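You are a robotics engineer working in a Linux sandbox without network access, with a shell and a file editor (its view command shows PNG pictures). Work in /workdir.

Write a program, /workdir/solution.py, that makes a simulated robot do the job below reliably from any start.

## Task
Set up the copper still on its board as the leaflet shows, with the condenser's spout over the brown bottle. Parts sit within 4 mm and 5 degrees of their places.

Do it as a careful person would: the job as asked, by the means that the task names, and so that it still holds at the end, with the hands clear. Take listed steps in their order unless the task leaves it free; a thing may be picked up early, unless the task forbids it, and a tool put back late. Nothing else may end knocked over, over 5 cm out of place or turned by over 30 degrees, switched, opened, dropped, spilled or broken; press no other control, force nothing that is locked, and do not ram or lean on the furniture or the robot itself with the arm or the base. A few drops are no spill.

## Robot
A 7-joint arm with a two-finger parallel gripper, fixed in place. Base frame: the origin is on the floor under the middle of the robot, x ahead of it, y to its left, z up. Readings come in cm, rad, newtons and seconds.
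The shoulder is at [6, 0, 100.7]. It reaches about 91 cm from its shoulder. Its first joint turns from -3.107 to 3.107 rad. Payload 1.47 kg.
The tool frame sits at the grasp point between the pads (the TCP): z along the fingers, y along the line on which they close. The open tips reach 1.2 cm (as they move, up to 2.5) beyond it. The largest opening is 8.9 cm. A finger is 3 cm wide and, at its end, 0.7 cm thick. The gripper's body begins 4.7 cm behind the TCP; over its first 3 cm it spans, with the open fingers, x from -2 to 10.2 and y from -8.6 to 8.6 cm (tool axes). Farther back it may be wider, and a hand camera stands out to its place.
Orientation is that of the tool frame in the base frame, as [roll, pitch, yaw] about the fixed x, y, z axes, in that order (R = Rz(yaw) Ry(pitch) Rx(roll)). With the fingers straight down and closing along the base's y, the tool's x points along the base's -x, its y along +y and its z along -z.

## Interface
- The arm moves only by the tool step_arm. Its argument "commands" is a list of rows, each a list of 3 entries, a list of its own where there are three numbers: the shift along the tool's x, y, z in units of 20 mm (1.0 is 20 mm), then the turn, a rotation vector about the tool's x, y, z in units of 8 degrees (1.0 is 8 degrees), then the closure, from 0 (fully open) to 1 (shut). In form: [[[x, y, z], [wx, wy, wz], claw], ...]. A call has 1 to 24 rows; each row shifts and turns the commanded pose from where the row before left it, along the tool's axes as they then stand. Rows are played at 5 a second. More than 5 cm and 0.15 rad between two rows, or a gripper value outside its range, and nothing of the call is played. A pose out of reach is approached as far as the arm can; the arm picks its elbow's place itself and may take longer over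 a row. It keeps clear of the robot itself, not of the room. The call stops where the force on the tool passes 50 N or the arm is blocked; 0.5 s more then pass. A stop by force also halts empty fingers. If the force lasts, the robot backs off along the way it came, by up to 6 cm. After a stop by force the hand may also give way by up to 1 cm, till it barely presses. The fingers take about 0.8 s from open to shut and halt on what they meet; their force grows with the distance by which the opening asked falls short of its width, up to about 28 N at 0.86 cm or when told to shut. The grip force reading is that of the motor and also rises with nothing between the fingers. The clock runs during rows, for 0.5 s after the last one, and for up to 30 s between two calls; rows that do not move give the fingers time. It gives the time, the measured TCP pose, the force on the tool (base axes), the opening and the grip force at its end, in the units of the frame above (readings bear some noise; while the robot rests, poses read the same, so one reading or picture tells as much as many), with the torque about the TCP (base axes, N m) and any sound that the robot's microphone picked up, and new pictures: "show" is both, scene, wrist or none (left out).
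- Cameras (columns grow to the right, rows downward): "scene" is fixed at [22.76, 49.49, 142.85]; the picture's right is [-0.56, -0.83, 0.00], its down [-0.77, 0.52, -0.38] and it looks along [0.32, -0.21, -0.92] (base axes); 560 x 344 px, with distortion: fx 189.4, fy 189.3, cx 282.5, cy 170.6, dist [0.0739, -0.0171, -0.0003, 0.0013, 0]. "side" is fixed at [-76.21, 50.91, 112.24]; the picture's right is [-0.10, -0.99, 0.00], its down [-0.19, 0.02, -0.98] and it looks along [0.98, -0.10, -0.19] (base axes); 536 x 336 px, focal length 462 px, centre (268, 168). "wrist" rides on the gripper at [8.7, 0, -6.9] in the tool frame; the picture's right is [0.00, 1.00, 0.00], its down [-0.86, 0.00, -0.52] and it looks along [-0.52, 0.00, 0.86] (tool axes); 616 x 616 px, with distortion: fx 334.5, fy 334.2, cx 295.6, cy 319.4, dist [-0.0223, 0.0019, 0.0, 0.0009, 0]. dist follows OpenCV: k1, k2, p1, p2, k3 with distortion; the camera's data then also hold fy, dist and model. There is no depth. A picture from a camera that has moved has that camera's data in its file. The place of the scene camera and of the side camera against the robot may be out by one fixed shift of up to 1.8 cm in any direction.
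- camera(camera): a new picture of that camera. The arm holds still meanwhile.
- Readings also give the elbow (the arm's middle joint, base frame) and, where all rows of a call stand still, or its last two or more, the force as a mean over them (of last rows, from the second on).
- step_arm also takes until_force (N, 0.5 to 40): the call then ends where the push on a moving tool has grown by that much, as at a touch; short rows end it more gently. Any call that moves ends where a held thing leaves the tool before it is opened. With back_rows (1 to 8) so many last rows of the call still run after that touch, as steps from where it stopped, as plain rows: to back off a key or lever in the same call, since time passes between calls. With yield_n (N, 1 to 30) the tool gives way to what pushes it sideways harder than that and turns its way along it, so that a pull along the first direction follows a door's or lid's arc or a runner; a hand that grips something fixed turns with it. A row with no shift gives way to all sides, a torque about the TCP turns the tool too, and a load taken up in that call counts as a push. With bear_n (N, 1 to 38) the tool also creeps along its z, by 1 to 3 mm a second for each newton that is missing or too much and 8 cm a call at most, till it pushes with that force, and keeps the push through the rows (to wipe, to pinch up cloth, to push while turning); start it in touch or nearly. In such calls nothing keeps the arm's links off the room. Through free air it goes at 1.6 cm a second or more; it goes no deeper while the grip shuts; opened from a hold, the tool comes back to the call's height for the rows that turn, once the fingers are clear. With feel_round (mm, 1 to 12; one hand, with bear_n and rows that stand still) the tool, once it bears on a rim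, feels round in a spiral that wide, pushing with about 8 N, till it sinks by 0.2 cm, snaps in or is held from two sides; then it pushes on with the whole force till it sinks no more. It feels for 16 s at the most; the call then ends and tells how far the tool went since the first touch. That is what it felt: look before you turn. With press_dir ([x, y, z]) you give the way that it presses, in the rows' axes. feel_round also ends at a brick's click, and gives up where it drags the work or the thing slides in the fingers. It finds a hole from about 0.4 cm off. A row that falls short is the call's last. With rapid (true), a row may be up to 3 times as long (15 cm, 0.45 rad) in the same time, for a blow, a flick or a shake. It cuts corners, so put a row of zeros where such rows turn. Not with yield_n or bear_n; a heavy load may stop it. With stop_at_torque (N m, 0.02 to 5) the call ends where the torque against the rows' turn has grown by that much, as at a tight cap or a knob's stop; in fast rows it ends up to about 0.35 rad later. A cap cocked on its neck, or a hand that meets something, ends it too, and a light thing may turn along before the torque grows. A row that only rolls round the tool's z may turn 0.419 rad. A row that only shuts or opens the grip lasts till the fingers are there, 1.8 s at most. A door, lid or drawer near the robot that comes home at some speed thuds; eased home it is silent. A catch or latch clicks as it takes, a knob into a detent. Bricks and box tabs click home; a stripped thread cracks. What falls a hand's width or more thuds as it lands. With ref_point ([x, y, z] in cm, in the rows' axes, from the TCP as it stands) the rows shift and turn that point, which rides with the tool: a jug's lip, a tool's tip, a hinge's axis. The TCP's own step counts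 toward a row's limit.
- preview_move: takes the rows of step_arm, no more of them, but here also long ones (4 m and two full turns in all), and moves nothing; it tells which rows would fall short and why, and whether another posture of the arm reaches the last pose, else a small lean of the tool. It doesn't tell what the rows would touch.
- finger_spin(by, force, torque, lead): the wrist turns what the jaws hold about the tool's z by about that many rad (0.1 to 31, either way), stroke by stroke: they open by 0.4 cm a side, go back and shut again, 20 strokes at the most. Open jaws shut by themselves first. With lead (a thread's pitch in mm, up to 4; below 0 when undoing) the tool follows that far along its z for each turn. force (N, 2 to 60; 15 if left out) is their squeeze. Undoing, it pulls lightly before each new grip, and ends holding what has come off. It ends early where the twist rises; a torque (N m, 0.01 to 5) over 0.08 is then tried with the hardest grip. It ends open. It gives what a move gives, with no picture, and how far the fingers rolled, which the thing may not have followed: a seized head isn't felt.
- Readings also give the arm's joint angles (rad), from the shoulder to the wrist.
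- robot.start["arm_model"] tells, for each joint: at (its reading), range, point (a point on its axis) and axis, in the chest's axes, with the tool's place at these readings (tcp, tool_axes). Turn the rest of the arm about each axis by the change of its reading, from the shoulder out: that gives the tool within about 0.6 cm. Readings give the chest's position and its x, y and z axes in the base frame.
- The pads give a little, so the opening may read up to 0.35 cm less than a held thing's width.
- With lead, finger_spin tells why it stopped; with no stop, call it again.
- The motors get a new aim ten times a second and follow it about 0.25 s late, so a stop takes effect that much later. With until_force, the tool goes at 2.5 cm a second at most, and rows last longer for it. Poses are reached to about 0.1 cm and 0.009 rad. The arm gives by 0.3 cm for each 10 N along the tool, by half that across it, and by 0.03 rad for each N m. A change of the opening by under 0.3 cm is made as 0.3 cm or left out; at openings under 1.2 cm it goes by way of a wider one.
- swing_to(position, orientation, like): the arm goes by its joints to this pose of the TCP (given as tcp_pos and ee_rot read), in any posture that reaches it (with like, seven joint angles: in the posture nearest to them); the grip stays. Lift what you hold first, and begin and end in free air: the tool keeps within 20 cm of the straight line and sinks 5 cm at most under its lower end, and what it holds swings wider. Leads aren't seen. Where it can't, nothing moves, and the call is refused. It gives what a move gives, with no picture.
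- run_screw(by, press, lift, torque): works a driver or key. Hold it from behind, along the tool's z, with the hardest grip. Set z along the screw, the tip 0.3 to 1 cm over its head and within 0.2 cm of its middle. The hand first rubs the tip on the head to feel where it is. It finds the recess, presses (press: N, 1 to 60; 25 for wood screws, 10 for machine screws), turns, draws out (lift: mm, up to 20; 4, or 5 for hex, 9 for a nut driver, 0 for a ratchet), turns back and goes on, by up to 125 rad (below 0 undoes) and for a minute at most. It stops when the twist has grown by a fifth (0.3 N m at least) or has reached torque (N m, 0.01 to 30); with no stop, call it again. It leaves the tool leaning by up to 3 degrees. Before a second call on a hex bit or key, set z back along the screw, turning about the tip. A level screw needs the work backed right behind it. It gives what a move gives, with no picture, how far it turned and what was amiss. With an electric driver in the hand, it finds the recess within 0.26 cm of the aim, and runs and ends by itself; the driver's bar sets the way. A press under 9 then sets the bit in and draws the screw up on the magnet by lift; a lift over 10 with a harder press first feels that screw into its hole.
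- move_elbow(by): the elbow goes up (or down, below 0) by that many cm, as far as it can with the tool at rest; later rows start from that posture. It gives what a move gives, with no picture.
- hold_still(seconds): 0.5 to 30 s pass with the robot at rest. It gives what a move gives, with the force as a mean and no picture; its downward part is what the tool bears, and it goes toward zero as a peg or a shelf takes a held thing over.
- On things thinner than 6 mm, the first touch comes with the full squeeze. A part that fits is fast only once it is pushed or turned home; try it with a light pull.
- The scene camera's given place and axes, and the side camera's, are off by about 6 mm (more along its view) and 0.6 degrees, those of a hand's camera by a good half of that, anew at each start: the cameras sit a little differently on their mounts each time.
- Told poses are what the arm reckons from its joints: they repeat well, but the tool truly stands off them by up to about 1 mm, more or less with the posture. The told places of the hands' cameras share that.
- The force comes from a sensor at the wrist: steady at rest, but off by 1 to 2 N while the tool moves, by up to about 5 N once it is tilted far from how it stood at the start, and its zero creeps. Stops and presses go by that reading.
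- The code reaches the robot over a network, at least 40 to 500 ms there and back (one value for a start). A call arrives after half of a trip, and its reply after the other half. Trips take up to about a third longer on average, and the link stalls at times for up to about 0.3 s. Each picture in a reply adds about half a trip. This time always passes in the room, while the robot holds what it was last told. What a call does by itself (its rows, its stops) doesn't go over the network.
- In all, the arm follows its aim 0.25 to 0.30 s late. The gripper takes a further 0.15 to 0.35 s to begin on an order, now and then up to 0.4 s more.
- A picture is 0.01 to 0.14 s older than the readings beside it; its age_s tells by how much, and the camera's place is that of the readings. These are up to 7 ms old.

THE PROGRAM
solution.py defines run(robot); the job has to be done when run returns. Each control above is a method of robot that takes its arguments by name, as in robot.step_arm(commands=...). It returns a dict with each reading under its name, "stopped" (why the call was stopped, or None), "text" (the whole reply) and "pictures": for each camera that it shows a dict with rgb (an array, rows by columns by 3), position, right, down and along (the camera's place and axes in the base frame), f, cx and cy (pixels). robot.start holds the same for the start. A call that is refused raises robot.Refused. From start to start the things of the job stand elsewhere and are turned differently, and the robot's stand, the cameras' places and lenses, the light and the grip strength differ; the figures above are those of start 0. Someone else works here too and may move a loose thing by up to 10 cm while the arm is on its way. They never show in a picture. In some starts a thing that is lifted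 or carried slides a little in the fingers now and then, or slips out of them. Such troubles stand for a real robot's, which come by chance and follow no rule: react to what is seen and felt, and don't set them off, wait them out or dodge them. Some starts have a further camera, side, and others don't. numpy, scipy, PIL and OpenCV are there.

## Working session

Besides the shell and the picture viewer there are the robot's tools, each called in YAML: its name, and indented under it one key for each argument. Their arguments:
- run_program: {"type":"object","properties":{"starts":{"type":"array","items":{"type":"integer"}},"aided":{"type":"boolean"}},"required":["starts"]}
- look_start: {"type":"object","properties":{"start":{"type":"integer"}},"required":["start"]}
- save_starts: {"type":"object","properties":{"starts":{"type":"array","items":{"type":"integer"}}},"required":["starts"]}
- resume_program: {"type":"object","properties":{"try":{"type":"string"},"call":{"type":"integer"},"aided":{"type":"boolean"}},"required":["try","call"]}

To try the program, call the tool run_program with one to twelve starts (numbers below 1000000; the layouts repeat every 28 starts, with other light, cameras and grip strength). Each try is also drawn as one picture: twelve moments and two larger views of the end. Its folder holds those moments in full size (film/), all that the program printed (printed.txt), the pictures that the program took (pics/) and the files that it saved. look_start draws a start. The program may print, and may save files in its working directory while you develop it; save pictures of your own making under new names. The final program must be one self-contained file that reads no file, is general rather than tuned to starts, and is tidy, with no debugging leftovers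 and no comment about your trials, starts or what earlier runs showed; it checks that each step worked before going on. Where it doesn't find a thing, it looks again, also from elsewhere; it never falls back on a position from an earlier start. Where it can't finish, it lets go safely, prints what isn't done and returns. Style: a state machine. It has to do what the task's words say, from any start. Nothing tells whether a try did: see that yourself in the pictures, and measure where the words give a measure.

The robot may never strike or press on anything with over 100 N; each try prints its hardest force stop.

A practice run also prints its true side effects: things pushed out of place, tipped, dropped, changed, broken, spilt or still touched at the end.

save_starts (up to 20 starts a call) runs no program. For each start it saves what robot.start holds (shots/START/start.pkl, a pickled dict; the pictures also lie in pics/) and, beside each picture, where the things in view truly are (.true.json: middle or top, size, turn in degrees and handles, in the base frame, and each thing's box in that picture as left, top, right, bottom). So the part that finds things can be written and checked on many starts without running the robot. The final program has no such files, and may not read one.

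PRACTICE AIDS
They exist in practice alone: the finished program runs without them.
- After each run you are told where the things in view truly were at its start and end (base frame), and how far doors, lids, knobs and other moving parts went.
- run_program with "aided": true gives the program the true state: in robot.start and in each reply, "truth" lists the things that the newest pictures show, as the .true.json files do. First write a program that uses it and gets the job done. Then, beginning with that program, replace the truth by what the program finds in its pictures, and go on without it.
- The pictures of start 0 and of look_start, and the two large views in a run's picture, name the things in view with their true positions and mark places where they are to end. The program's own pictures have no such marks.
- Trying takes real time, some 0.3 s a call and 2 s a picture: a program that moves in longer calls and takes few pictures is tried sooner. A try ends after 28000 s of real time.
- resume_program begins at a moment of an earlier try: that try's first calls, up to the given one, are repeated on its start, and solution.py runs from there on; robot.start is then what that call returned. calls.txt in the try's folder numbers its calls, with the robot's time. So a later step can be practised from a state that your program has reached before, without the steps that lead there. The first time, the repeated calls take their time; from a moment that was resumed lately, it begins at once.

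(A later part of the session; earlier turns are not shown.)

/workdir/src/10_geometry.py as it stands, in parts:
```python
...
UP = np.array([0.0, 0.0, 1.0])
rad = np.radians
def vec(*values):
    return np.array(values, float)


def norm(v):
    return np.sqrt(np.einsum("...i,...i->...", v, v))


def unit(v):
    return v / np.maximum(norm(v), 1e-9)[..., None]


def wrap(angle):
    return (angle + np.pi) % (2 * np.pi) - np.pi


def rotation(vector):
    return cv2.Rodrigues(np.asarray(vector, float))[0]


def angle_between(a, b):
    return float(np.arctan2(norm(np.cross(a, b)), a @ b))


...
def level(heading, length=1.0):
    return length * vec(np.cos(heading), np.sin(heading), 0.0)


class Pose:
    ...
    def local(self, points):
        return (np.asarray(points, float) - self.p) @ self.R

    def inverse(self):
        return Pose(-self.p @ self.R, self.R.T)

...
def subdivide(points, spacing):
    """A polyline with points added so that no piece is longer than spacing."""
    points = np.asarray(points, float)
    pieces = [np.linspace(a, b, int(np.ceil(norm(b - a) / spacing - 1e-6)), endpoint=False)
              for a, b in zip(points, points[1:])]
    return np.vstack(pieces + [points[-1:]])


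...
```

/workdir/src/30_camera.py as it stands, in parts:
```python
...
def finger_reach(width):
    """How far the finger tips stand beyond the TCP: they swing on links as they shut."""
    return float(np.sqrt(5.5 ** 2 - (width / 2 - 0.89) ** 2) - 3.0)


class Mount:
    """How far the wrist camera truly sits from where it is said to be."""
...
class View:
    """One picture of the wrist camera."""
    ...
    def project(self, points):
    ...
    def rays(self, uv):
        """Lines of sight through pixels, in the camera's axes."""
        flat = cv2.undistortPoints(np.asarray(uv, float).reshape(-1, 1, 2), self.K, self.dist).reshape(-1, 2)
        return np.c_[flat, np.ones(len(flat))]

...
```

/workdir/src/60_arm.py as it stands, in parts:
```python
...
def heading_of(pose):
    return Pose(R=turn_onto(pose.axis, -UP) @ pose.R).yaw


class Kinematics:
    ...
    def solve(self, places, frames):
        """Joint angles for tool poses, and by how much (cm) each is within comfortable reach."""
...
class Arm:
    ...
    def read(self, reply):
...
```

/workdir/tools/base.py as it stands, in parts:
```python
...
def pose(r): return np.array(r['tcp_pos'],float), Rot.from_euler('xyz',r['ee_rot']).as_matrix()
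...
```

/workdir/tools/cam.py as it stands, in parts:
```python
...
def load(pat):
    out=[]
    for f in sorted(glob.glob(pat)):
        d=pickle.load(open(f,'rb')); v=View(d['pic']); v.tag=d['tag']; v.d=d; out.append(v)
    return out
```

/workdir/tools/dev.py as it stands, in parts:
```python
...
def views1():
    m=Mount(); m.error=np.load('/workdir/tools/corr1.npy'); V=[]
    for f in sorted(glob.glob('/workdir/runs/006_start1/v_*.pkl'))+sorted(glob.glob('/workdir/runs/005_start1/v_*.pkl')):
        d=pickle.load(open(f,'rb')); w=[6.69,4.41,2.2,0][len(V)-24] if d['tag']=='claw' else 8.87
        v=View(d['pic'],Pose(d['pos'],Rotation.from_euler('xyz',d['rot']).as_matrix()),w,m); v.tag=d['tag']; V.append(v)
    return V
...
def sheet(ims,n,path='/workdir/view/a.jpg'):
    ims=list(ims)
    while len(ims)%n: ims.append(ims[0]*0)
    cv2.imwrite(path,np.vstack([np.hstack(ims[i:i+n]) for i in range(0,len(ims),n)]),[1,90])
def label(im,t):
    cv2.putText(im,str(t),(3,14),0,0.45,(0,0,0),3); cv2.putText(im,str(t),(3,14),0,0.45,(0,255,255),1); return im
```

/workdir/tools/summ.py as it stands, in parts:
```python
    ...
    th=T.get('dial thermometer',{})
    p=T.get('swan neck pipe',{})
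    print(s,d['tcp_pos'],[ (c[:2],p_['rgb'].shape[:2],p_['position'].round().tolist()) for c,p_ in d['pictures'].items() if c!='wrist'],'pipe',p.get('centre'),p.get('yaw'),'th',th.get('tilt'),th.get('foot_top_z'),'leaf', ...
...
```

```bash
cd /workdir; cat > /tmp/a.py <<'E'
exec(open('/workdir/tools/dev.py').read())
V=views1()
print(len(V))
for i,v in enumerate(V): print(i,v.tag,v.tool.p,np.degrees(heading_of(v.tool)).round(),np.degrees(angle_between(v.tool.axis,-UP)).round(),v.pose.p)
sheet([label(cv2.resize(v.rgb[:,:,::-1],(400,400),interpolation=cv2.INTER_AREA),i) for i,v in enumerate(V) if i in (0,1,2,3,5,8,28,29,30,31,32,33)],4)
E
python /tmp/a.py; ls runs/*; cat runs/007_start1/printed.txt | head -40
```

```text
53
0 sv [ 35.92  14.02 110.08] 180.0 0.0 [ 27.25  14.19 116.83]
1 sv [ 36.1  -14.02 109.91] 180.0 0.0 [ 27.44 -13.83 116.75]
2 sv [ 35.92   0.   104.03] 180.0 15.0 [ 29.27   0.22 112.81]
3 sv [ 41.94   0.19 100.02] -111.0 0.0 [ 38.62  -7.94 106.74]
4 sv [ 42.02  -0.14 100.09] 110.0 0.0 [ 39.25   8.02 106.87]
5 sv [41.93 12.06 99.98] 80.0 10.0 [ 43.34  19.27 108.19]
6 sv [ 42.04 -12.1  100.07] 80.0 10.0 [ 43.83  -2.63 105.21]
7 sv [ 41.97 -11.91 100.  ] 180.0 10.0 [ 32.27 -11.73 105.28]
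8 sv [ 41.92 -11.81 100.09] -138.0 10.0 [ 34.53 -18.16 105.31]
9 sv [ 41.91  -0.68 100.14] -113.0 3.0 [ 37.95  -8.58 106.77]
10 sv [ 42.06  20.02 100.08] -150.0 10.0 [ 35.54  16.49 108.24]
11 sv [43.95 20.02 94.97] -180.0 0.0 [ 35.26  20.14 101.8 ]
12 sv [45.97 -0.07 94.94] -180.0 20.0 [ 40.09   0.03 104.26]
13 sv [ 43.98 -21.99  95.1 ] 180.0 0.0 [ 35.28 -21.86 101.88]
14 low [ 38.17 -26.78  97.13] 179.0 40.0 [ 27.15 -26.54  96.84]
15 low [ 41.   -13.93  82.95] -180.0 40.0 [ 29.98 -13.84  82.64]
16 low [44.95 -5.04 88.96] 180.0 40.0 [33.89 -4.87 88.59]
17 low [42.95 10.   81.98] 180.0 40.0 [31.87 10.15 81.59]
18 low [47.93 17.01 81.97] -180.0 40.0 [36.88 17.09 81.67]
19 low [49.89 24.04 86.02] -180.0 40.0 [38.92 24.07 85.62]
20 low [29.01 -0.07 91.06] 180.0 25.0 [18.29  0.15 93.64]
21 low [ 40.05 -11.87  99.49] -147.0 24.0 [ 31.43 -18.1  102.45]
22 low [ 45.94 -19.9   87.89] 110.0 45.0 [42.32 -9.68 86.61]
23 low [47.06  6.71 99.22] -127.0 32.0 [ 40.67  -2.23 100.54]
24 claw [ 35.98  -0.02 103.84] 180.0 0.0 [ 27.29   0.15 110.64]
25 claw [ 35.98  -0.02 103.84] 180.0 0.0 [ 27.29   0.15 110.64]
26 claw [ 35.98  -0.02 103.84] 180.0 0.0 [ 27.29   0.15 110.64]
27 claw [ 35.98  -0.02 103.84] 180.0 0.0 [ 27.28   0.15 110.64]
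28 leaf [ 52.86 -24.    86.47] 180.0 0.0 [ 44.17 -23.85  93.22]
29 leaf [ 53.03 -14.01  88.  ] -180.0 0.0 [ 44.34 -13.94  94.83]
30 leaf [52.96  2.12 86.49] -180.0 0.0 [44.28  2.21 93.28]
31 burner_top [41.23 18.37 82.1 ] 180.0 27.0 [36.51 18.48 92.06]
32 burner_obl [35.7  18.25 83.59] 180.0 11.0 [25.91 18.41 88.7 ]
33 ring_top [50.19 28.93 83.39] -180.0 26.0 [45.32 29.03 93.27]
34 ring_obl [44.47 28.85 84.89] -180.0 11.0 [34.7  28.96 89.94]
35 pot_top [37.04 29.11 85.77] 180.0 26.0 [32.26 29.29 95.68]
36 pot_obl [31.36 29.17 87.04] -180.0 11.0 [21.59 29.32 92.11]
37 sieve_top [42.69 -7.5  81.58] -180.0 26.0 [37.84 -7.38 91.49]
38 sieve_obl [37.12 -7.64 88.06] -180.0 10.0 [27.35 -7.52 93.17]
39 column_top [55.25 13.39 94.63] 180.0 22.0 [ 49.82  13.54 104.22]
40 column_obl [54.65 16.2  84.42] 180.0 11.0 [44.85 16.39 89.52]
41 head_top [60.77 24.11 95.43] 180.0 19.0 [ 54.72  24.22 104.62]
42 head_obl [56.58 26.19 86.35] -180.0 11.0 [46.79 26.28 91.43]
43 bottle_top [ 51.04 -29.68  94.07] 179.0 25.0 [ 45.93 -29.52 103.84]
44 bottle_obl [ 45.4  -31.89  87.72] -180.0 11.0 [ 35.6  -31.48  92.67]
45 cup_top [ 40.17 -24.27  84.44] -180.0 26.0 [ 35.38 -24.2   94.37]
46 cup_obl [ 34.65 -24.29  85.78] -180.0 11.0 [ 24.82 -24.2   90.82]
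47 coil_top [ 51.87 -23.68  86.86] -180.0 26.0 [ 47.   -23.55  96.78]
48 coil_obl [ 46.16 -23.79  88.15] 180.0 11.0 [ 36.38 -23.65  93.24]
49 pipe_top [36.21 -0.09 90.51] -180.0 26.0 [ 31.4    0.02 100.44]
50 pipe_obl [30.53 -0.05 91.88] 180.0 10.0 [20.78  0.06 96.9 ]
51 thermometer_top [45.02  6.11 81.59] 180.0 27.0 [40.24  6.24 91.53]
52 thermometer_obl [39.43  6.15 88.01] -180.0 11.0 [29.66  6.3  93.06]
runs/002_start1:
pics

runs/004_start1:
calls.txt
film
film.png
pics
printed.txt
solution.py

runs/005_start1:
calls.txt
film
film.png
pics
printed.txt
solution.py
v_01_leaf.pkl
v_02_leaf.pkl
v_03_leaf.pkl
v_04_burner_top.pkl
v_05_burner_obl.pkl
v_06_ring_top.pkl
v_07_ring_obl.pkl
v_08_pot_top.pkl
v_09_pot_obl.pkl
v_10_sieve_top.pkl
v_11_sieve_obl.pkl
v_12_column_top.pkl
v_13_column_obl.pkl
v_14_head_top.pkl
v_15_head_obl.pkl
v_16_bottle_top.pkl
v_17_bottle_obl.pkl
v_18_cup_top.pkl
v_19_cup_obl.pkl
v_20_coil_top.pkl
v_21_coil_obl.pkl
v_22_pipe_top.pkl
v_23_pipe_obl.pkl
v_24_thermometer_top.pkl
v_25_thermometer_obl.pkl

runs/006_start1:
calls.txt
film
film.png
pics
printed.txt
solution.py
v_01_sv.pkl
v_02_sv.pkl
v_03_sv.pkl
v_04_sv.pkl
v_05_sv.pkl
v_06_sv.pkl
v_07_sv.pkl
v_08_sv.pkl
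v_09_sv.pkl
v_10_sv.pkl
v_11_sv.pkl
v_12_sv.pkl
v_13_sv.pkl
v_14_sv.pkl
v_15_low.pkl
v_16_low.pkl
v_17_low.pkl
v_18_low.pkl
v_19_low.pkl
v_20_low.pkl
v_21_low.pkl
v_22_low.pkl
v_23_low.pkl
v_24_low.pkl
v_25_claw.pkl
v_26_claw.pkl
v_27_claw.pkl
v_28_claw.pkl

runs/007_start1:
calls.txt
film
film.png
pics
printed.txt
solution.py
v_01_room.pkl
v_02_room.pkl
v_03_room.pkl
v_04_room.pkl
v_05_room.pkl
go((38, 0, 108), 0, 20) 6.7 [-0.03  0.04 -0.03] [-1.  0. -3.] dq [ 0.11 -0.   -0.07  0.   -0.08  0.    0.08] [ 0.1  0.6 -0.1] 
hold 8.3 [-0.04  0.03 -0.03] [-3.  0.  1.] dq [ 0.11 -0.   -0.07  0.   -0.08  0.    0.08] [0.  0.5 0. ] 
elbow 9.2 [-0.04  0.03 -0.02] [-3.  0.  1.] dq [ 0.11 -0.   -0.07  0.   -0.08  0.    0.08] [ 0.1  0.4 -0.1] 
go((46, 18, 108), 0, 55) 11.3 [ 0.03  0.01 -0.01] [-0.  4. -7.] dq [-0.62 -0.14  0.59  0.08  0.89 -0.24 -0.63] [0.5 0.8 0.5] 
go((50, 24, 100), 20, 50) 12.9 [ 0.02 -0.03  0.03] [ 1. -1.  0.] dq [-0.44 -0.07  0.55  0.14  1.03 -0.12 -0.86] [0.5 1.  0.8] 
go((44, -25, 108), -80, 40) 17.3 [-0.06  0.    0.05] [ 0. -1. -1.] dq [-0.39 -0.03  0.33  0.02  0.15 -0.08 -0.11] [ 0.1 -0.7  0.8] 
go((36, -28, 102), -60, 45) 19.0 [-0.1  -0.05  0.06] [ 2.  3. -3.] dq [ 0.02 -0.   -0.02 -0.   -0.02  0.02  0.01] [-0.4 -0.5  0.5] 
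go((48, 20, 104), 90, 40) 25.7 [ 0.05 -0.01 -0.01] [ 3. -1. -1.] dq [ 0.66 -0.04 -0.61  0.01 -0.11 -0.08  0.08] [ 0.4  0.7 -0.2] 
go((40, 0, 100), 150, 0) 28.9 [-0.01  0.01  0.01] [ 0. -3. -3.] dq [ 0.67 -0.1  -0.56 -0.01 -0.3   0.05  0.28] [0.  0.1 0.5] 
go((40, 0, 100), -150, 0) 38.9 [0.   0.05 0.  ] [-3. -2. -7.] dq [-0.36 -0.03  0.31 -0.    0.15  0.01 -0.13] [-0.2 -0.1  0. ] 
go((40, 0, 100), 0, 0) 44.0 [ 0.04 -0.03  0.  ] [-2.  0.  0.] dq [ 0.15 -0.   -0.13 -0.   -0.06  0.    0.06] [ 0.  -0.2  0.1] 
hold 45.6 [ 0.03 -0.03 -0.01] [-2.  2. -3.] dq [ 0.15 -0.   -0.13 -0.   -0.06  0.    0.06] [ 0.1 -0.1  0. ] 
small 46.5 [ 0.   -0.06  0.02] [-2.  2. -3.] dq [ 0.15 -0.   -0.13 -0.   -0.06  0.    0.06] [0. 0. 0.] 
small 47.3 [0.03 0.08 0.02] [-2.  2. -3.] dq [ 0.15 -0.   -0.13 -0.   -0.06  0.    0.06] [ 0.1 -0.1 -0.1] 
small 48.1 [-0.03  0.03 -0.02] [-2.  2. -3.] dq [ 0.15 -0.   -0.13 -0.   -0.06  0.    0.06] [ 0.1 -0.3  0.1] 
small 49.0 [-0.06  0.    0.01] [-2.  2. -3.] dq [ 0.15 -0.   -0.13 -0.   -0.06  0.    0.06] [ 0.1 -0.2  0.3] 
small- 49.9 [-0.01  0.05 -0.04] [-2.  2. -3.] dq [ 0.15 -0.   -0.13 -0.   -0.06  0.    0.06] [ 0.1 -0.2 -0.1] 
small- 50.7 [-0.05  0.04  0.01] [-2.  2. -3.] dq [ 0.15 -0.   -0.13 -0.   -0.06  0.    0.06] [ 0.1 -0.1  0. ] 
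small- 51.5 [-0.02 -0.06  0.07] [-2.  2. -3.] dq [ 0.15 -0.   -0.13 -0.   -0.06  0.    0.06] [ 0.1 -0.1  0.2] 
swing 52.6 [-0.03  0.   -0.02] [-0.  2. -3.] dq [ 0.02  0.   -0.02 -0.   -0.01  0.    0.01] [ 0.2 -0.2  0.1] 
time_s: 52.6
tcp_pos: [39.94, -0.03, 100.01]
ee_rot: [-3.142, 0.002, -0.003]
wrist_force: [0.2, -0.2, 0.1]
torque: [0.02, 0.02, 0.0]
grip_width: 8.87
grip_force: 0.0
joint angles: [0.019, -0.464, -0.016, 2.388, -0.009, 1.22, 0.012]
elbow: [-2.43, -0.2, 129.21]
chest position: [-0.0, 0.01, 100.71]
chest axes: [[1.0, 0.0, 0.0], [0.0, 1.0, 0.0], [0.0, 0.0, 1.0]]
go((45, 20, 90), 30, 20) 55.0 [-0.04  0.06  0.01] [-1. -1.  1.] dq [-0.17 -0.    0.18 -0.    0.08  0.   -0.06] [0.2 0.4 0.2] 
go((45, -20, 90), -30, 20) 58.5 [-0.04 -0.01 -0.01] [ 0. -2.  1.] dq [ 0.13 -0.   -0.14  0.   -0.06  0.    0.05] [-0.2  0.2 -0.4] 
go((40, 0, 100), 0, 0) 60.9 [-0.02  0.07  0.02] [-2. -2.  3.] dq [-0.05 -0.    0.04  0.    0.02 -0.   -0.02] [-0.1 -0.3  0. ] 
```

View /workdir/view/a.jpg

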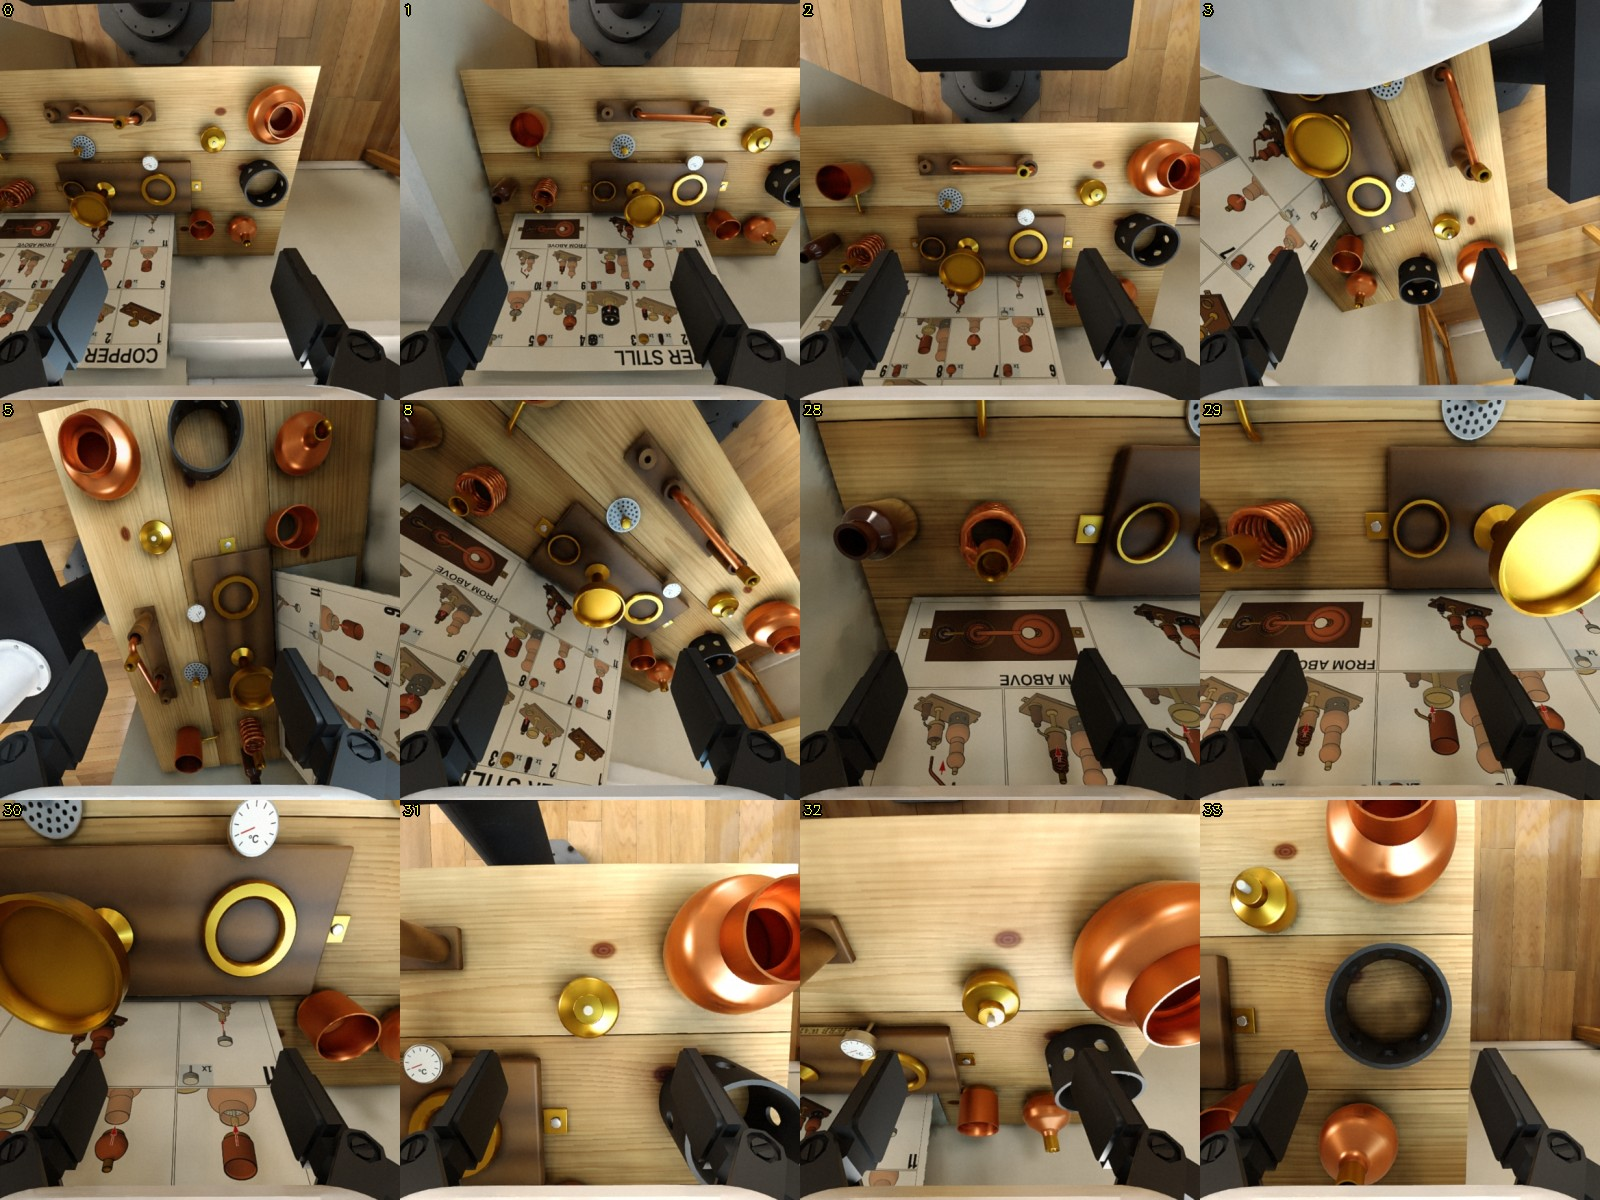

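```bash
cd /workdir; cat tools/base.py; cat > /tmp/a.py <<'E'
exec(open('/workdir/tools/dev.py').read())
ims=[]
for s in (0,2,3,5,8,11,14,20,25):
    d=pickle.load(open(f'shots/{s}/start.pkl','rb')); p=d['pictures']['scene']
    im=p['rgb'][:,:,::-1].copy(); print(s,im.shape,p['f'],p['position'],p['along'],list(d['pictures']))
    ims.append(label(cv2.resize(im,(560,344)),s))
sheet(ims,3)
print(d.keys())
E
python /tmp/a.py
```

```text
import numpy as np, cv2, pickle, json
from scipy.spatial.transform import Rotation as Rot
def pose(r): return np.array(r['tcp_pos'],float), Rot.from_euler('xyz',r['ee_rot']).as_matrix()
def rows_to(p0,R0,p1,R1,claw,step=3.0,turn=0.13):
    rv=Rot.from_matrix(R0.T@R1).as_rotvec()
    n=int(max(1,np.ceil(np.linalg.norm(p1-p0)/step),np.ceil(np.linalg.norm(rv)/turn)))
    out=[];R=R0
    for i in range(n):
        out.append([(R.T@(p1-p0)/n/2).tolist(),(rv/n/np.radians(8)).tolist(),claw]); R=R@Rot.from_rotvec(rv/n).as_matrix()
    return out
class Arm:
    def __init__(s,robot): s.robot=robot; s.r=robot.start; s.claw=0.0
    def go(s,p,R,show=None,step=3.0,**k):
        p0,R0=pose(s.r); rows=rows_to(p0,R0,np.array(p,float),R,s.claw,step)
        while rows:
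            kk=dict(k)
            if show and len(rows)<=24: kk['show']=show
            s.r=s.robot.step_arm(commands=rows[:24],**kk); rows=rows[24:]
            if s.r['stopped']: print('stopped',s.r['stopped']); break
        return s.r
CAM=np.array([8.7,0,-6.9])
def look_pose(target,dist,elev,az):
    """camera looks at target from dist, elevation elev (deg down), heading az"""
    R=Rot.from_euler('z',az,degrees=True).as_matrix()@Rot.from_euler('y',-(90-31.2-elev),degrees=True).as_matrix()@np.diag([-1.,1,-1])
    al=R@np.array([-0.518,0,0.855])
    return np.array(target)-al*dist-R@CAM,R
0 (344, 560, 3) 189.4 [ 22.76  49.49 142.85] [ 0.32 -0.21 -0.92] ['scene', 'wrist', 'side']
2 (344, 560, 3) 179.1 [  6.82  64.77 127.53] [ 0.76 -0.09 -0.64] ['scene', 'wrist', 'side']
3 (344, 560, 3) 198.7 [ 23.63  49.56 143.37] [ 0.68 -0.19 -0.71] ['scene', 'wrist', 'side']
5 (344, 560, 3) 223.0 [ 22.65  49.42 142.83] [ 0.28 -0.24 -0.93] ['scene', 'wrist', 'side']
8 (344, 560, 3) 197.4 [  6.51  64.35 143.33] [ 0.63 -0.27 -0.72] ['scene', 'wrist', 'side']
11 (344, 560, 3) 200.7 [  6.14  63.99 127.23] [ 0.48 -0.42 -0.77] ['scene', 'wrist', 'side']
14 (344, 560, 3) 238.7 [ 39.5   50.13 142.73] [-0.21  0.05 -0.98] ['scene', 'wrist', 'side']
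20 (344, 560, 3) 179.1 [  5.83  49.44 126.89] [ 0.35 -0.24 -0.91] ['scene', 'wrist', 'side']
25 (344, 560, 3) 216.0 [ 39.88  63.72 127.04] [-0.05 -0.53 -0.84] ['scene', 'wrist', 'side']
dict_keys(['stopped', 'text', 'time_s', 'tcp_pos', 'ee_rot', 'wrist_force', 'torque', 'grip_width', 'grip_force', 'joint angles', 'elbow', 'chest position', 'chest axes', 'pictures', 'arm_model'])
```

View /workdir/view/a.jpg

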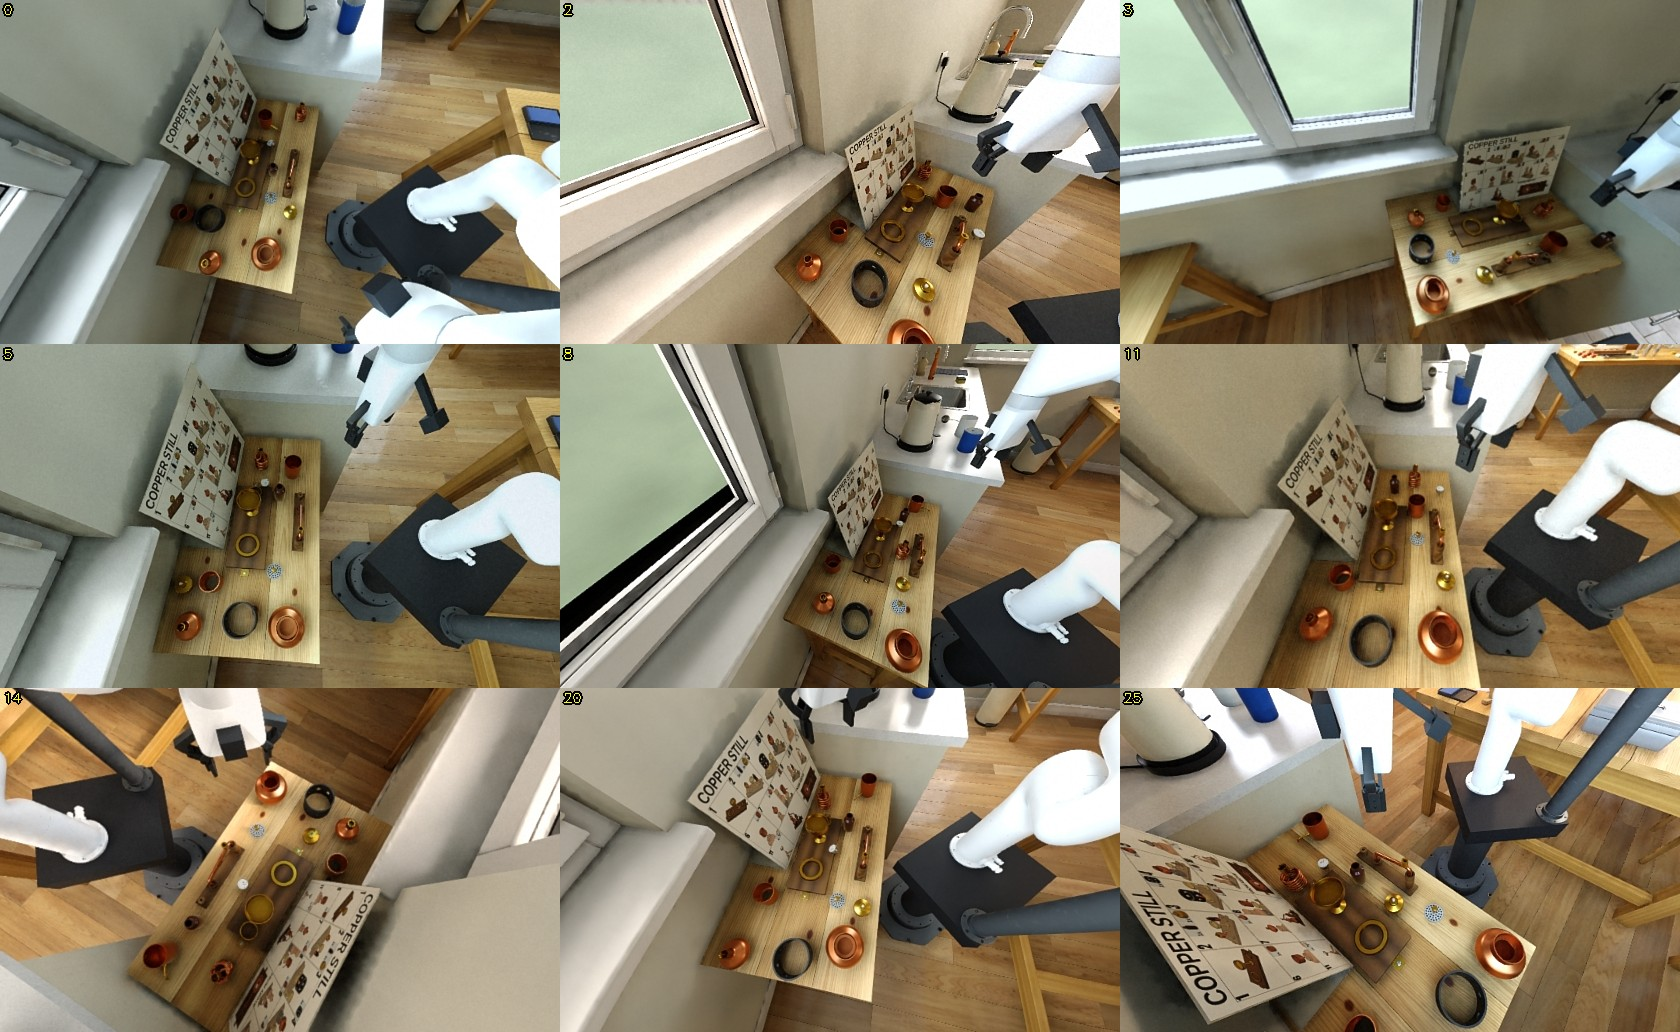

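```bash
cd /workdir; cat shots/0/pics/*scene.true.json | head -c 900; cat >> tools/dev.py <<'E'
def truth(s):
    out={}
    for f in glob.glob(f'/workdir/shots/{s}/pics/*.true.json'):
        j=json.load(open(f))
        for t in (j if isinstance(j,list) else j['things']): out[t['name']]=t
    return out
E
```

```text
{"time_s": 0.0, "things": [{"name": "spirit burner", "centre": [30.2, 41.1, 75.1], "size": [4.9, 4.9, 4.3], "yaw": 39.0, "tilt": 0, "foot_top_z": [73.0, 77.3], "box": [283, 205, 297, 220]}, {"name": "stove ring", "centre": [43.6, 64.9, 75.8], "size": [8.6, 8.6, 5.6], "yaw": -58.0, "tilt": 0, "foot_top_z": [73.0, 78.6], "box": [193, 204, 226, 233]}, {"name": "copper pot", "centre": [23.8, 55.0, 76.9], "size": [10.0, 10.0, 7.8], "yaw": -131.0, "tilt": 0, "foot_top_z": [73.0, 80.8], "box": [251, 237, 282, 271]}, {"name": "herb sieve", "centre": [38.9, 43.8, 74.8], "size": [4.8, 4.8, 3.7], "yaw": -133.0, "tilt": 0, "foot_top_z": [73.0, 76.7], "box": [265, 191, 277, 204]}, {"name": "herb column", "centre": [50.6, 71.7, 75.6], "size": [5.7, 5.7, 5.2], "yaw": -47.0, "tilt": 0, "foot_top_z": [73.0, 78.2], "box": [170, 203, 194, 222]}, {"name": "onion head", "centre": [31.7, 70.7, 76.6], "size": 
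```

```bash
cd /workdir; cat >> tools/dev.py <<'E'
def table_frame(s):
    "pose of start-1-like table frame in the base frame of start s"
    t=truth(s)['swan neck pipe']
    yaw=rad(t['yaw']+90); c=np.array(t['centre'],float)
    R=rotation(UP*yaw)
    t1=truth(1)['swan neck pipe']
    return Pose(c-R@np.array(t1['centre']),R)
E
cat > /tmp/a.py <<'E'
exec(open('/workdir/tools/dev.py').read())
print(truth(1)['swan neck pipe'])
class SV(View):
    def beside_hand(self): return np.ones(self.rgb.shape[:2],bool)
picks={0:(168,163),2:(285,160),3:(337,158),5:(160,188),8:(268,172),11:(170,169),20:(154,138)}
ims=[];A=np.zeros((3,3));b=np.zeros(3);VV={}
for s,uv in picks.items():
    d=pickle.load(open(f'shots/{s}/start.pkl','rb')); v=SV(d['pictures']['scene'],None,0,Mount()); T=table_frame(s)
    v.pose=T.inverse()@v.pose; VV[s]=v
    r=unit(v.rays([uv])[0]@v.pose.R.T); M=np.eye(3)-np.outer(r,r); A+=M; b+=M@v.pose.p
X=np.linalg.solve(A,b); print(X)
for s,v in VV.items():
    print(s,v.pose.p,v.project(X)-picks[s])
    im=cv2.resize(v.rgb[:,:,::-1],None,fx=1,fy=1)
    lines=[[X,X+[0,60,0]],[X,X+[15,0,0]],[X,X-[0,0,4]],[(25.8,-36.6,73),(69.6,-36.6,73),(69.6,36.4,73),(25.8,36.4,73),(25.8,-36.6,73)],[(10,-37.3,91),(69.6,-37.3,91),(69.6,-37.3,130)],[(69.6,X[1],73),(69.6,X[1],130)]]
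    for l in lines:
        for u in v.project(subdivide(l,1.5)): cv2.circle(im,tuple((u*16).astype(int).tolist()),12,(0,0,255),-1,cv2.LINE_AA,4)
    ims.append(label(im,s))
sheet(ims[:6],3)
E
python /tmp/a.py
```

```text
{'name': 'swan neck pipe', 'centre': [32.8, -0.1, 79.7], 'size': [12.7, 1.6, 11.8], 'yaw': -90.0, 'tilt': 0, 'foot_top_z': [73.8, 85.6], 'box': [290, 204, 306, 220]}
[64.85  9.94 95.8 ]
0 [ 31.07  23.82 142.85] [-0.8   5.06]
2 [ 40.64  40.95 127.53] [-2.71  7.35]
3 [ 18.63  44.56 143.37] [5.16 0.82]
5 [ 35.96  23.92 142.83] [-5.92 -5.2 ]
8 [ 45.15  50.84 143.33] [ 4.5 -1.4]
11 [ 39.54  35.86 127.23] [-3.26 -2.92]
20 [ 34.12  25.79 126.89] [-7.4   1.61]
```

View /workdir/view/a.jpg

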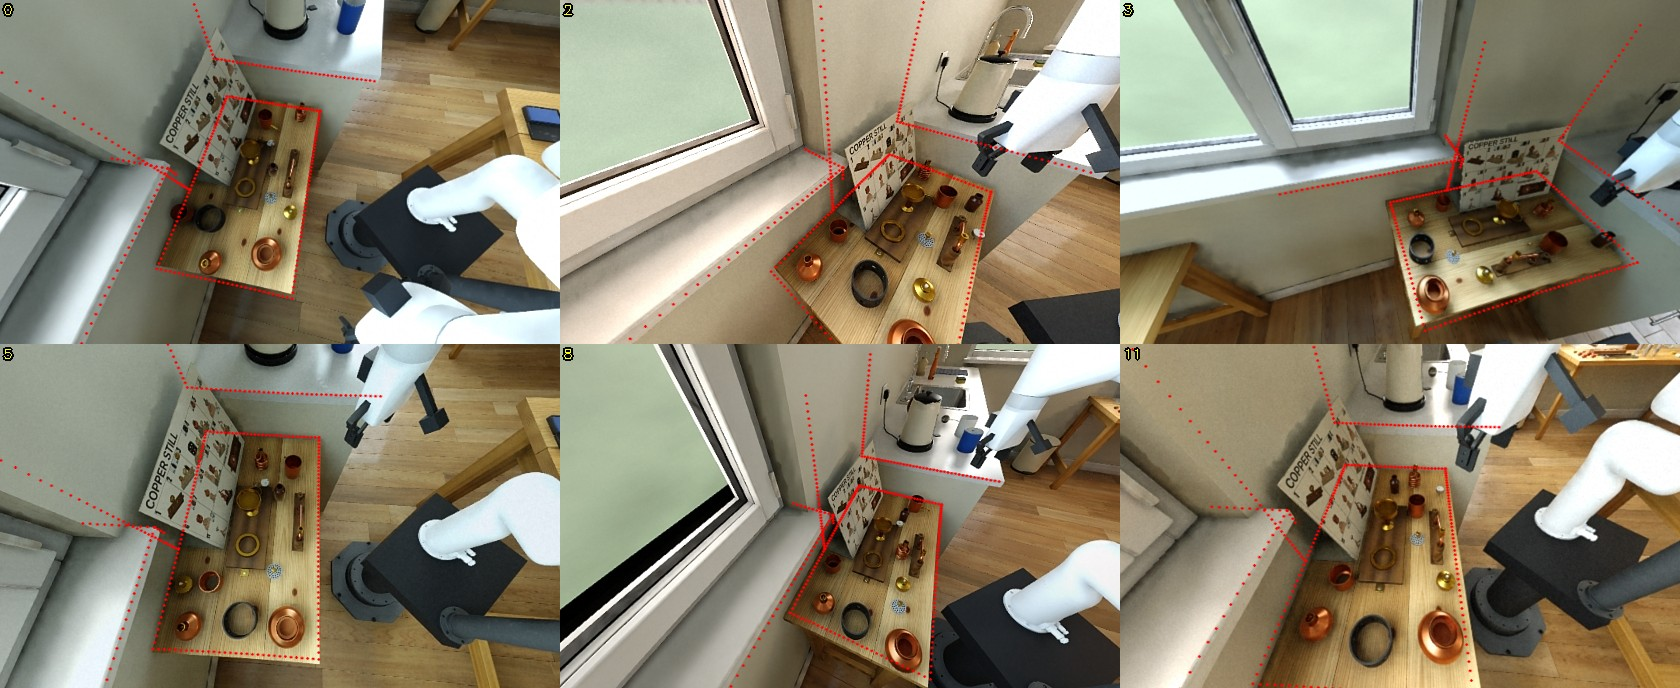

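```bash
cd /workdir; cat > src/60_arm.py <<'E'


# ---------------------------------------------------------------------------
# The arm
# ---------------------------------------------------------------------------

OPEN = 8.87
FINGERS_DOWN = np.diag([1.0, -1.0, -1.0])


def hand_pose(point, heading, tilt=0.0, roll=0.0):
    """The camera's side of the hand faces heading, and the fingers lean that way by tilt."""
    return Pose(point, rotation(UP * heading) @ rotation(vec(0, -tilt, 0)) @ rotation(vec(roll, 0, 0)) @ FINGERS_DOWN)


def hand_angles(pose):
    """Heading, tilt and roll of a hand pose."""
    R = pose.R
    return vec(np.arctan2(R[1, 0], R[0, 0]), np.arcsin(R[2, 0]), np.arctan2(-R[2, 1], -R[2, 2]))


def hand_balls(width):
    """The hand as balls (x, y, z, radius) in the tool frame; the fingers' corners have no radius."""
    half, tip = width / 2, finger_reach(width)
    balls = [(9.3, 0, -7.9, 3.0), (7.5, 0, -11.0, 2.0), (5.0, 0, -13.5, 2.0)]
    balls += [(0, y, -6.9, 2.4) for y in (-3, -1, 1, 3)]
    balls += [(0, y, -10.5, 3.9) for y in (-1.8, 1.8)]
    balls += [(0, 0, z, 4.8) for z in (-14, -18, -22, -26)]
    for side in (-1, 1):
        balls += [(x, side * (half + y), tip - z, 0) for x in (-1.5, -0.5, 0.5, 1.5)
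                  for y, z in ((0, 0), (0.7, 0), (0, 1.2), (1.0, 1.2), (0, 2.4), (1.15, 2.4), (0, 3.6), (1.4, 3.6))]
        balls += [(x, side * (half + y), tip - z, r) for x in (-0.7, 0.7)
                  for y, z, r in ((1.3, 4.7, 1.3), (2.6, 6.1, 1.6))]
        balls.append((0, side * (3.9 + half / 2), -7.8, 2.3))
    return np.array(balls)


class Kinematics:
    """The arm's joints, with the elbow kept straight above the line to the wrist."""

    MOVING = [0, 1, 3, 4, 5, 6]
    LINK_RADIUS = 6.0

    def __init__(self, start):
        model = start["arm_model"]
        chest = Pose(start["chest position"], np.array(start["chest axes"]).T)
        self.at, self.range = np.array(model["at"]), np.array(model["range"])
        self.points = chest(model["point"])
        self.axes = unit(np.array(model["axis"]) @ chest.R.T)
        self.tool = chest @ Pose(model["tcp"], np.array(model["tool_axes"]).T)
        self.shoulder = self.points[1]
        self.stretch = norm(self.points[3] - self.shoulder) + norm(self.points[5] - self.points[3])

    def azimuth(self, point):
        return np.arctan2(point[..., 1] - self.shoulder[1], point[..., 0] - self.shoulder[0])

    def around(self, azimuth, radius, height):
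        return self.shoulder * [1, 1, 0] + level(azimuth, radius) + UP * height

    def forward(self, joints):
        """For rows of joint angles: the TCP, the tool's axes, and each joint's point and axis."""
        R, p = np.tile(np.eye(3), (len(joints), 1, 1)), np.zeros((len(joints), 3))
        points, axes = [], []
        for point, axis, angle in zip(self.points, self.axes, (joints - self.at).T):
            points.append(R @ point + p)
            axes.append(R @ axis)
            K = np.cross(np.eye(3), axis)
            R = R @ (np.eye(3) + np.sin(angle)[:, None, None] * K + (1 - np.cos(angle))[:, None, None] * (K @ K))
            p = points[-1] - R @ point
        return R @ self.tool.p + p, R @ self.tool.R, np.stack(points, 1), np.stack(axes, 1)

    def solve(self, places, frames):
        """Joint angles for tool poses, how much reach (cm) each has to spare, and points along the forearm."""
        joints = np.tile(vec(0, 0.3, 0, 1.8, 0, 1.3, 0), (len(places), 1))
        joints[:, 0] = self.azimuth(places - 25 * frames[:, :, 2])
        joints[:, 6] = wrap(joints[:, 0] - np.arctan2(frames[:, 0, 1], -frames[:, 1, 1]))
        for _ in range(14):
            p, R, points, axes = self.forward(joints)
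            miss = np.c_[places - p, 20 * Rotation.from_matrix(frames @ R.transpose(0, 2, 1)).as_rotvec()]
            if norm(miss).max() < 0.02:
                break
            J = np.concatenate([np.cross(axes, p[:, None] - points), 20 * axes], 2)[:, self.MOVING]
            step = np.linalg.solve(J @ J.transpose(0, 2, 1) + np.eye(6), J @ miss[..., None])[..., 0]
            joints[:, self.MOVING] += step * np.minimum(1, 0.5 / np.abs(step).max(1, initial=1e-9))[:, None]
        joints[:, 6] = wrap(joints[:, 6])
        spare = np.minimum.reduce([
            self.stretch - norm(points[:, 5] - self.shoulder) - 0.7,
            20 * (np.minimum(joints - self.range[:, 0], self.range[:, 1] - joints).min(1) - 0.2),
            20 * (joints[:, 5] - 0.15),
            20 * (1.4 - np.abs(joints[:, 4]))])
        forearm = points[:, 5, None] - np.arange(0, 31, 5)[:, None] * axes[:, 4, None]
        return joints, np.where(norm(miss) < 0.1, spare, -1.0), forearm

    def turning(self, a, b):
        """The change of the hand's angles from a to b, the way round that the last joint allows."""
        start, end, bearing = hand_angles(a), hand_angles(b), self.azimuth(np.array([a.p, b.p]))
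        change = wrap(end - start)
        if abs(change[0]) > 0.3:
            change[0] = wrap(end[0] - bearing[1]) + wrap(bearing[1] - bearing[0]) - wrap(start[0] - bearing[0])
        return change

    def between(self, a, b, spacing=2.0, turn=0.12, eased=False):
        """Poses on the straight way from a to b."""
        start, change = hand_angles(a), self.turning(a, b)
        count = int(np.ceil(max(norm(b.p - a.p) / spacing, norm(change) / turn, 1e-6)))
        pace = np.ones(count)
        if eased:
            pace = np.minimum(np.minimum(np.arange(count + 2) + 1, np.arange(count + 2, 0, -1)), 3.0)
        return [hand_pose(a.p + s * (b.p - a.p), *(start + s * change)) for s in np.cumsum(pace) / pace.sum()]


class Arm:
    """Sends moves to the robot and keeps its last readings."""

    def __init__(self, robot):
        self.robot, self.kin, self.mount = robot, Kinematics(robot.start), Mount()
        self.read(robot.start)
        self.aim = self.pose
        self.opening = OPEN

    def read(self, reply):
        self.reply = reply
        self.pose = Pose(reply["tcp_pos"], Rotation.from_euler("xyz", reply["ee_rot"]).as_matrix())
        self.width = reply["grip_width"]
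        self.force = vec(*reply["wrist_force"])
        self.joints = vec(*reply["joint angles"])
        if reply["stopped"]:
            self.aim = self.pose
        return not reply["stopped"]

    def follow(self, poses, **options):
        """Go through the poses; False if the robot stopped short."""
        claw = float(np.clip(1 - self.opening / OPEN, 0, 1))
        for first in range(0, len(poses), 24):
            rows = []
            for pose in poses[first:first + 24]:
                step = self.aim.inverse() @ pose
                rows.append([(step.p / 2).tolist(), (Rotation.from_matrix(step.R).as_rotvec() / rad(8)).tolist(), claw])
                self.aim = pose
            if not self.read(self.robot.step_arm(commands=rows, **options)):
                return False
        return True

    def travel(self, stops, spacing=3.5):
        """Go by straight lines from stop to stop."""
        legs = zip([self.aim] + stops, stops)
        return self.follow([pose for a, b in legs for pose in self.kin.between(a, b, spacing, 0.13, eased=True)])

    def swing(self, pose):
        """Go to a pose in free air by the joints, ending with the elbow up."""
        joints = self.kin.solve(pose.p[None], pose.R[None])[0][0]
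        self.aim = pose
        return self.read(self.robot.swing_to(position=pose.p.tolist(), like=joints.tolist(),
                                             orientation=Rotation.from_matrix(pose.R).as_euler("xyz").tolist()))

    def grip(self, opening):
        self.opening = float(np.clip(opening, 0, OPEN))
        return self.follow([self.aim])

    def look(self):
        picture = self.robot.camera(camera="wrist")["pictures"]["wrist"]
        return View(picture, self.pose, self.width, self.mount)
E
sed -i 's/heading_of(v.tool)/hand_angles(v.tool)[0]/g' tools/*.py
cat > /tmp/a.py <<'E'
exec(open('/workdir/tools/dev.py').read())
class SV(View):
    def beside_hand(self): return np.ones(self.rgb.shape[:2],bool)
ims=[]
for s,cam in ((5,'scene'),(2,'scene'),(14,'scene'),(11,'scene'),(0,'side'),(2,'side'),(5,'side'),(14,'side')):
    d=pickle.load(open(f'shots/{s}/start.pkl','rb')); v=SV(d['pictures'][cam],None,0,Mount())
    tool=Pose(d['tcp_pos'],Rotation.from_euler('xyz',d['ee_rot']).as_matrix()); k=Kinematics(d)
    _,_,pts,ax=k.forward(np.array([d['joint angles']])); fa=pts[0,5]-np.arange(0,31,5)[:,None]*ax[0,4]
    B=hand_balls(OPEN); P=np.vstack([tool(B[:,:3]),fa]); r=np.r_[B[:,3],[6]*len(fa)]
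    uv=v.project(P); dep=v.pose.local(P)[:,2]; c=v.project(tool([0,0,-12.])); h=v.K[0,0]*24/max(v.pose.local(tool([0,0,-12.]))[2],10)
    kk=200/h; M=np.array([[kk,0,200-kk*c[0]],[0,kk,200-kk*c[1]]]); im=cv2.warpAffine(v.rgb[:,:,::-1].copy(),M,(400,400),flags=cv2.INTER_CUBIC)
    for u,dd,rr in zip(uv@M[:,:2].T+M[:,2],dep,r):
        if dd>5 and abs(u).max()<3000: cv2.circle(im,tuple(u.astype(int).tolist()),int(rr*v.K[0,0]/dd*kk),(0,0,255),1)
    ims.append(label(im,f'{s} {cam}'))
sheet(ims,4)
E
python /tmp/a.py
```

```text
(no output)
```

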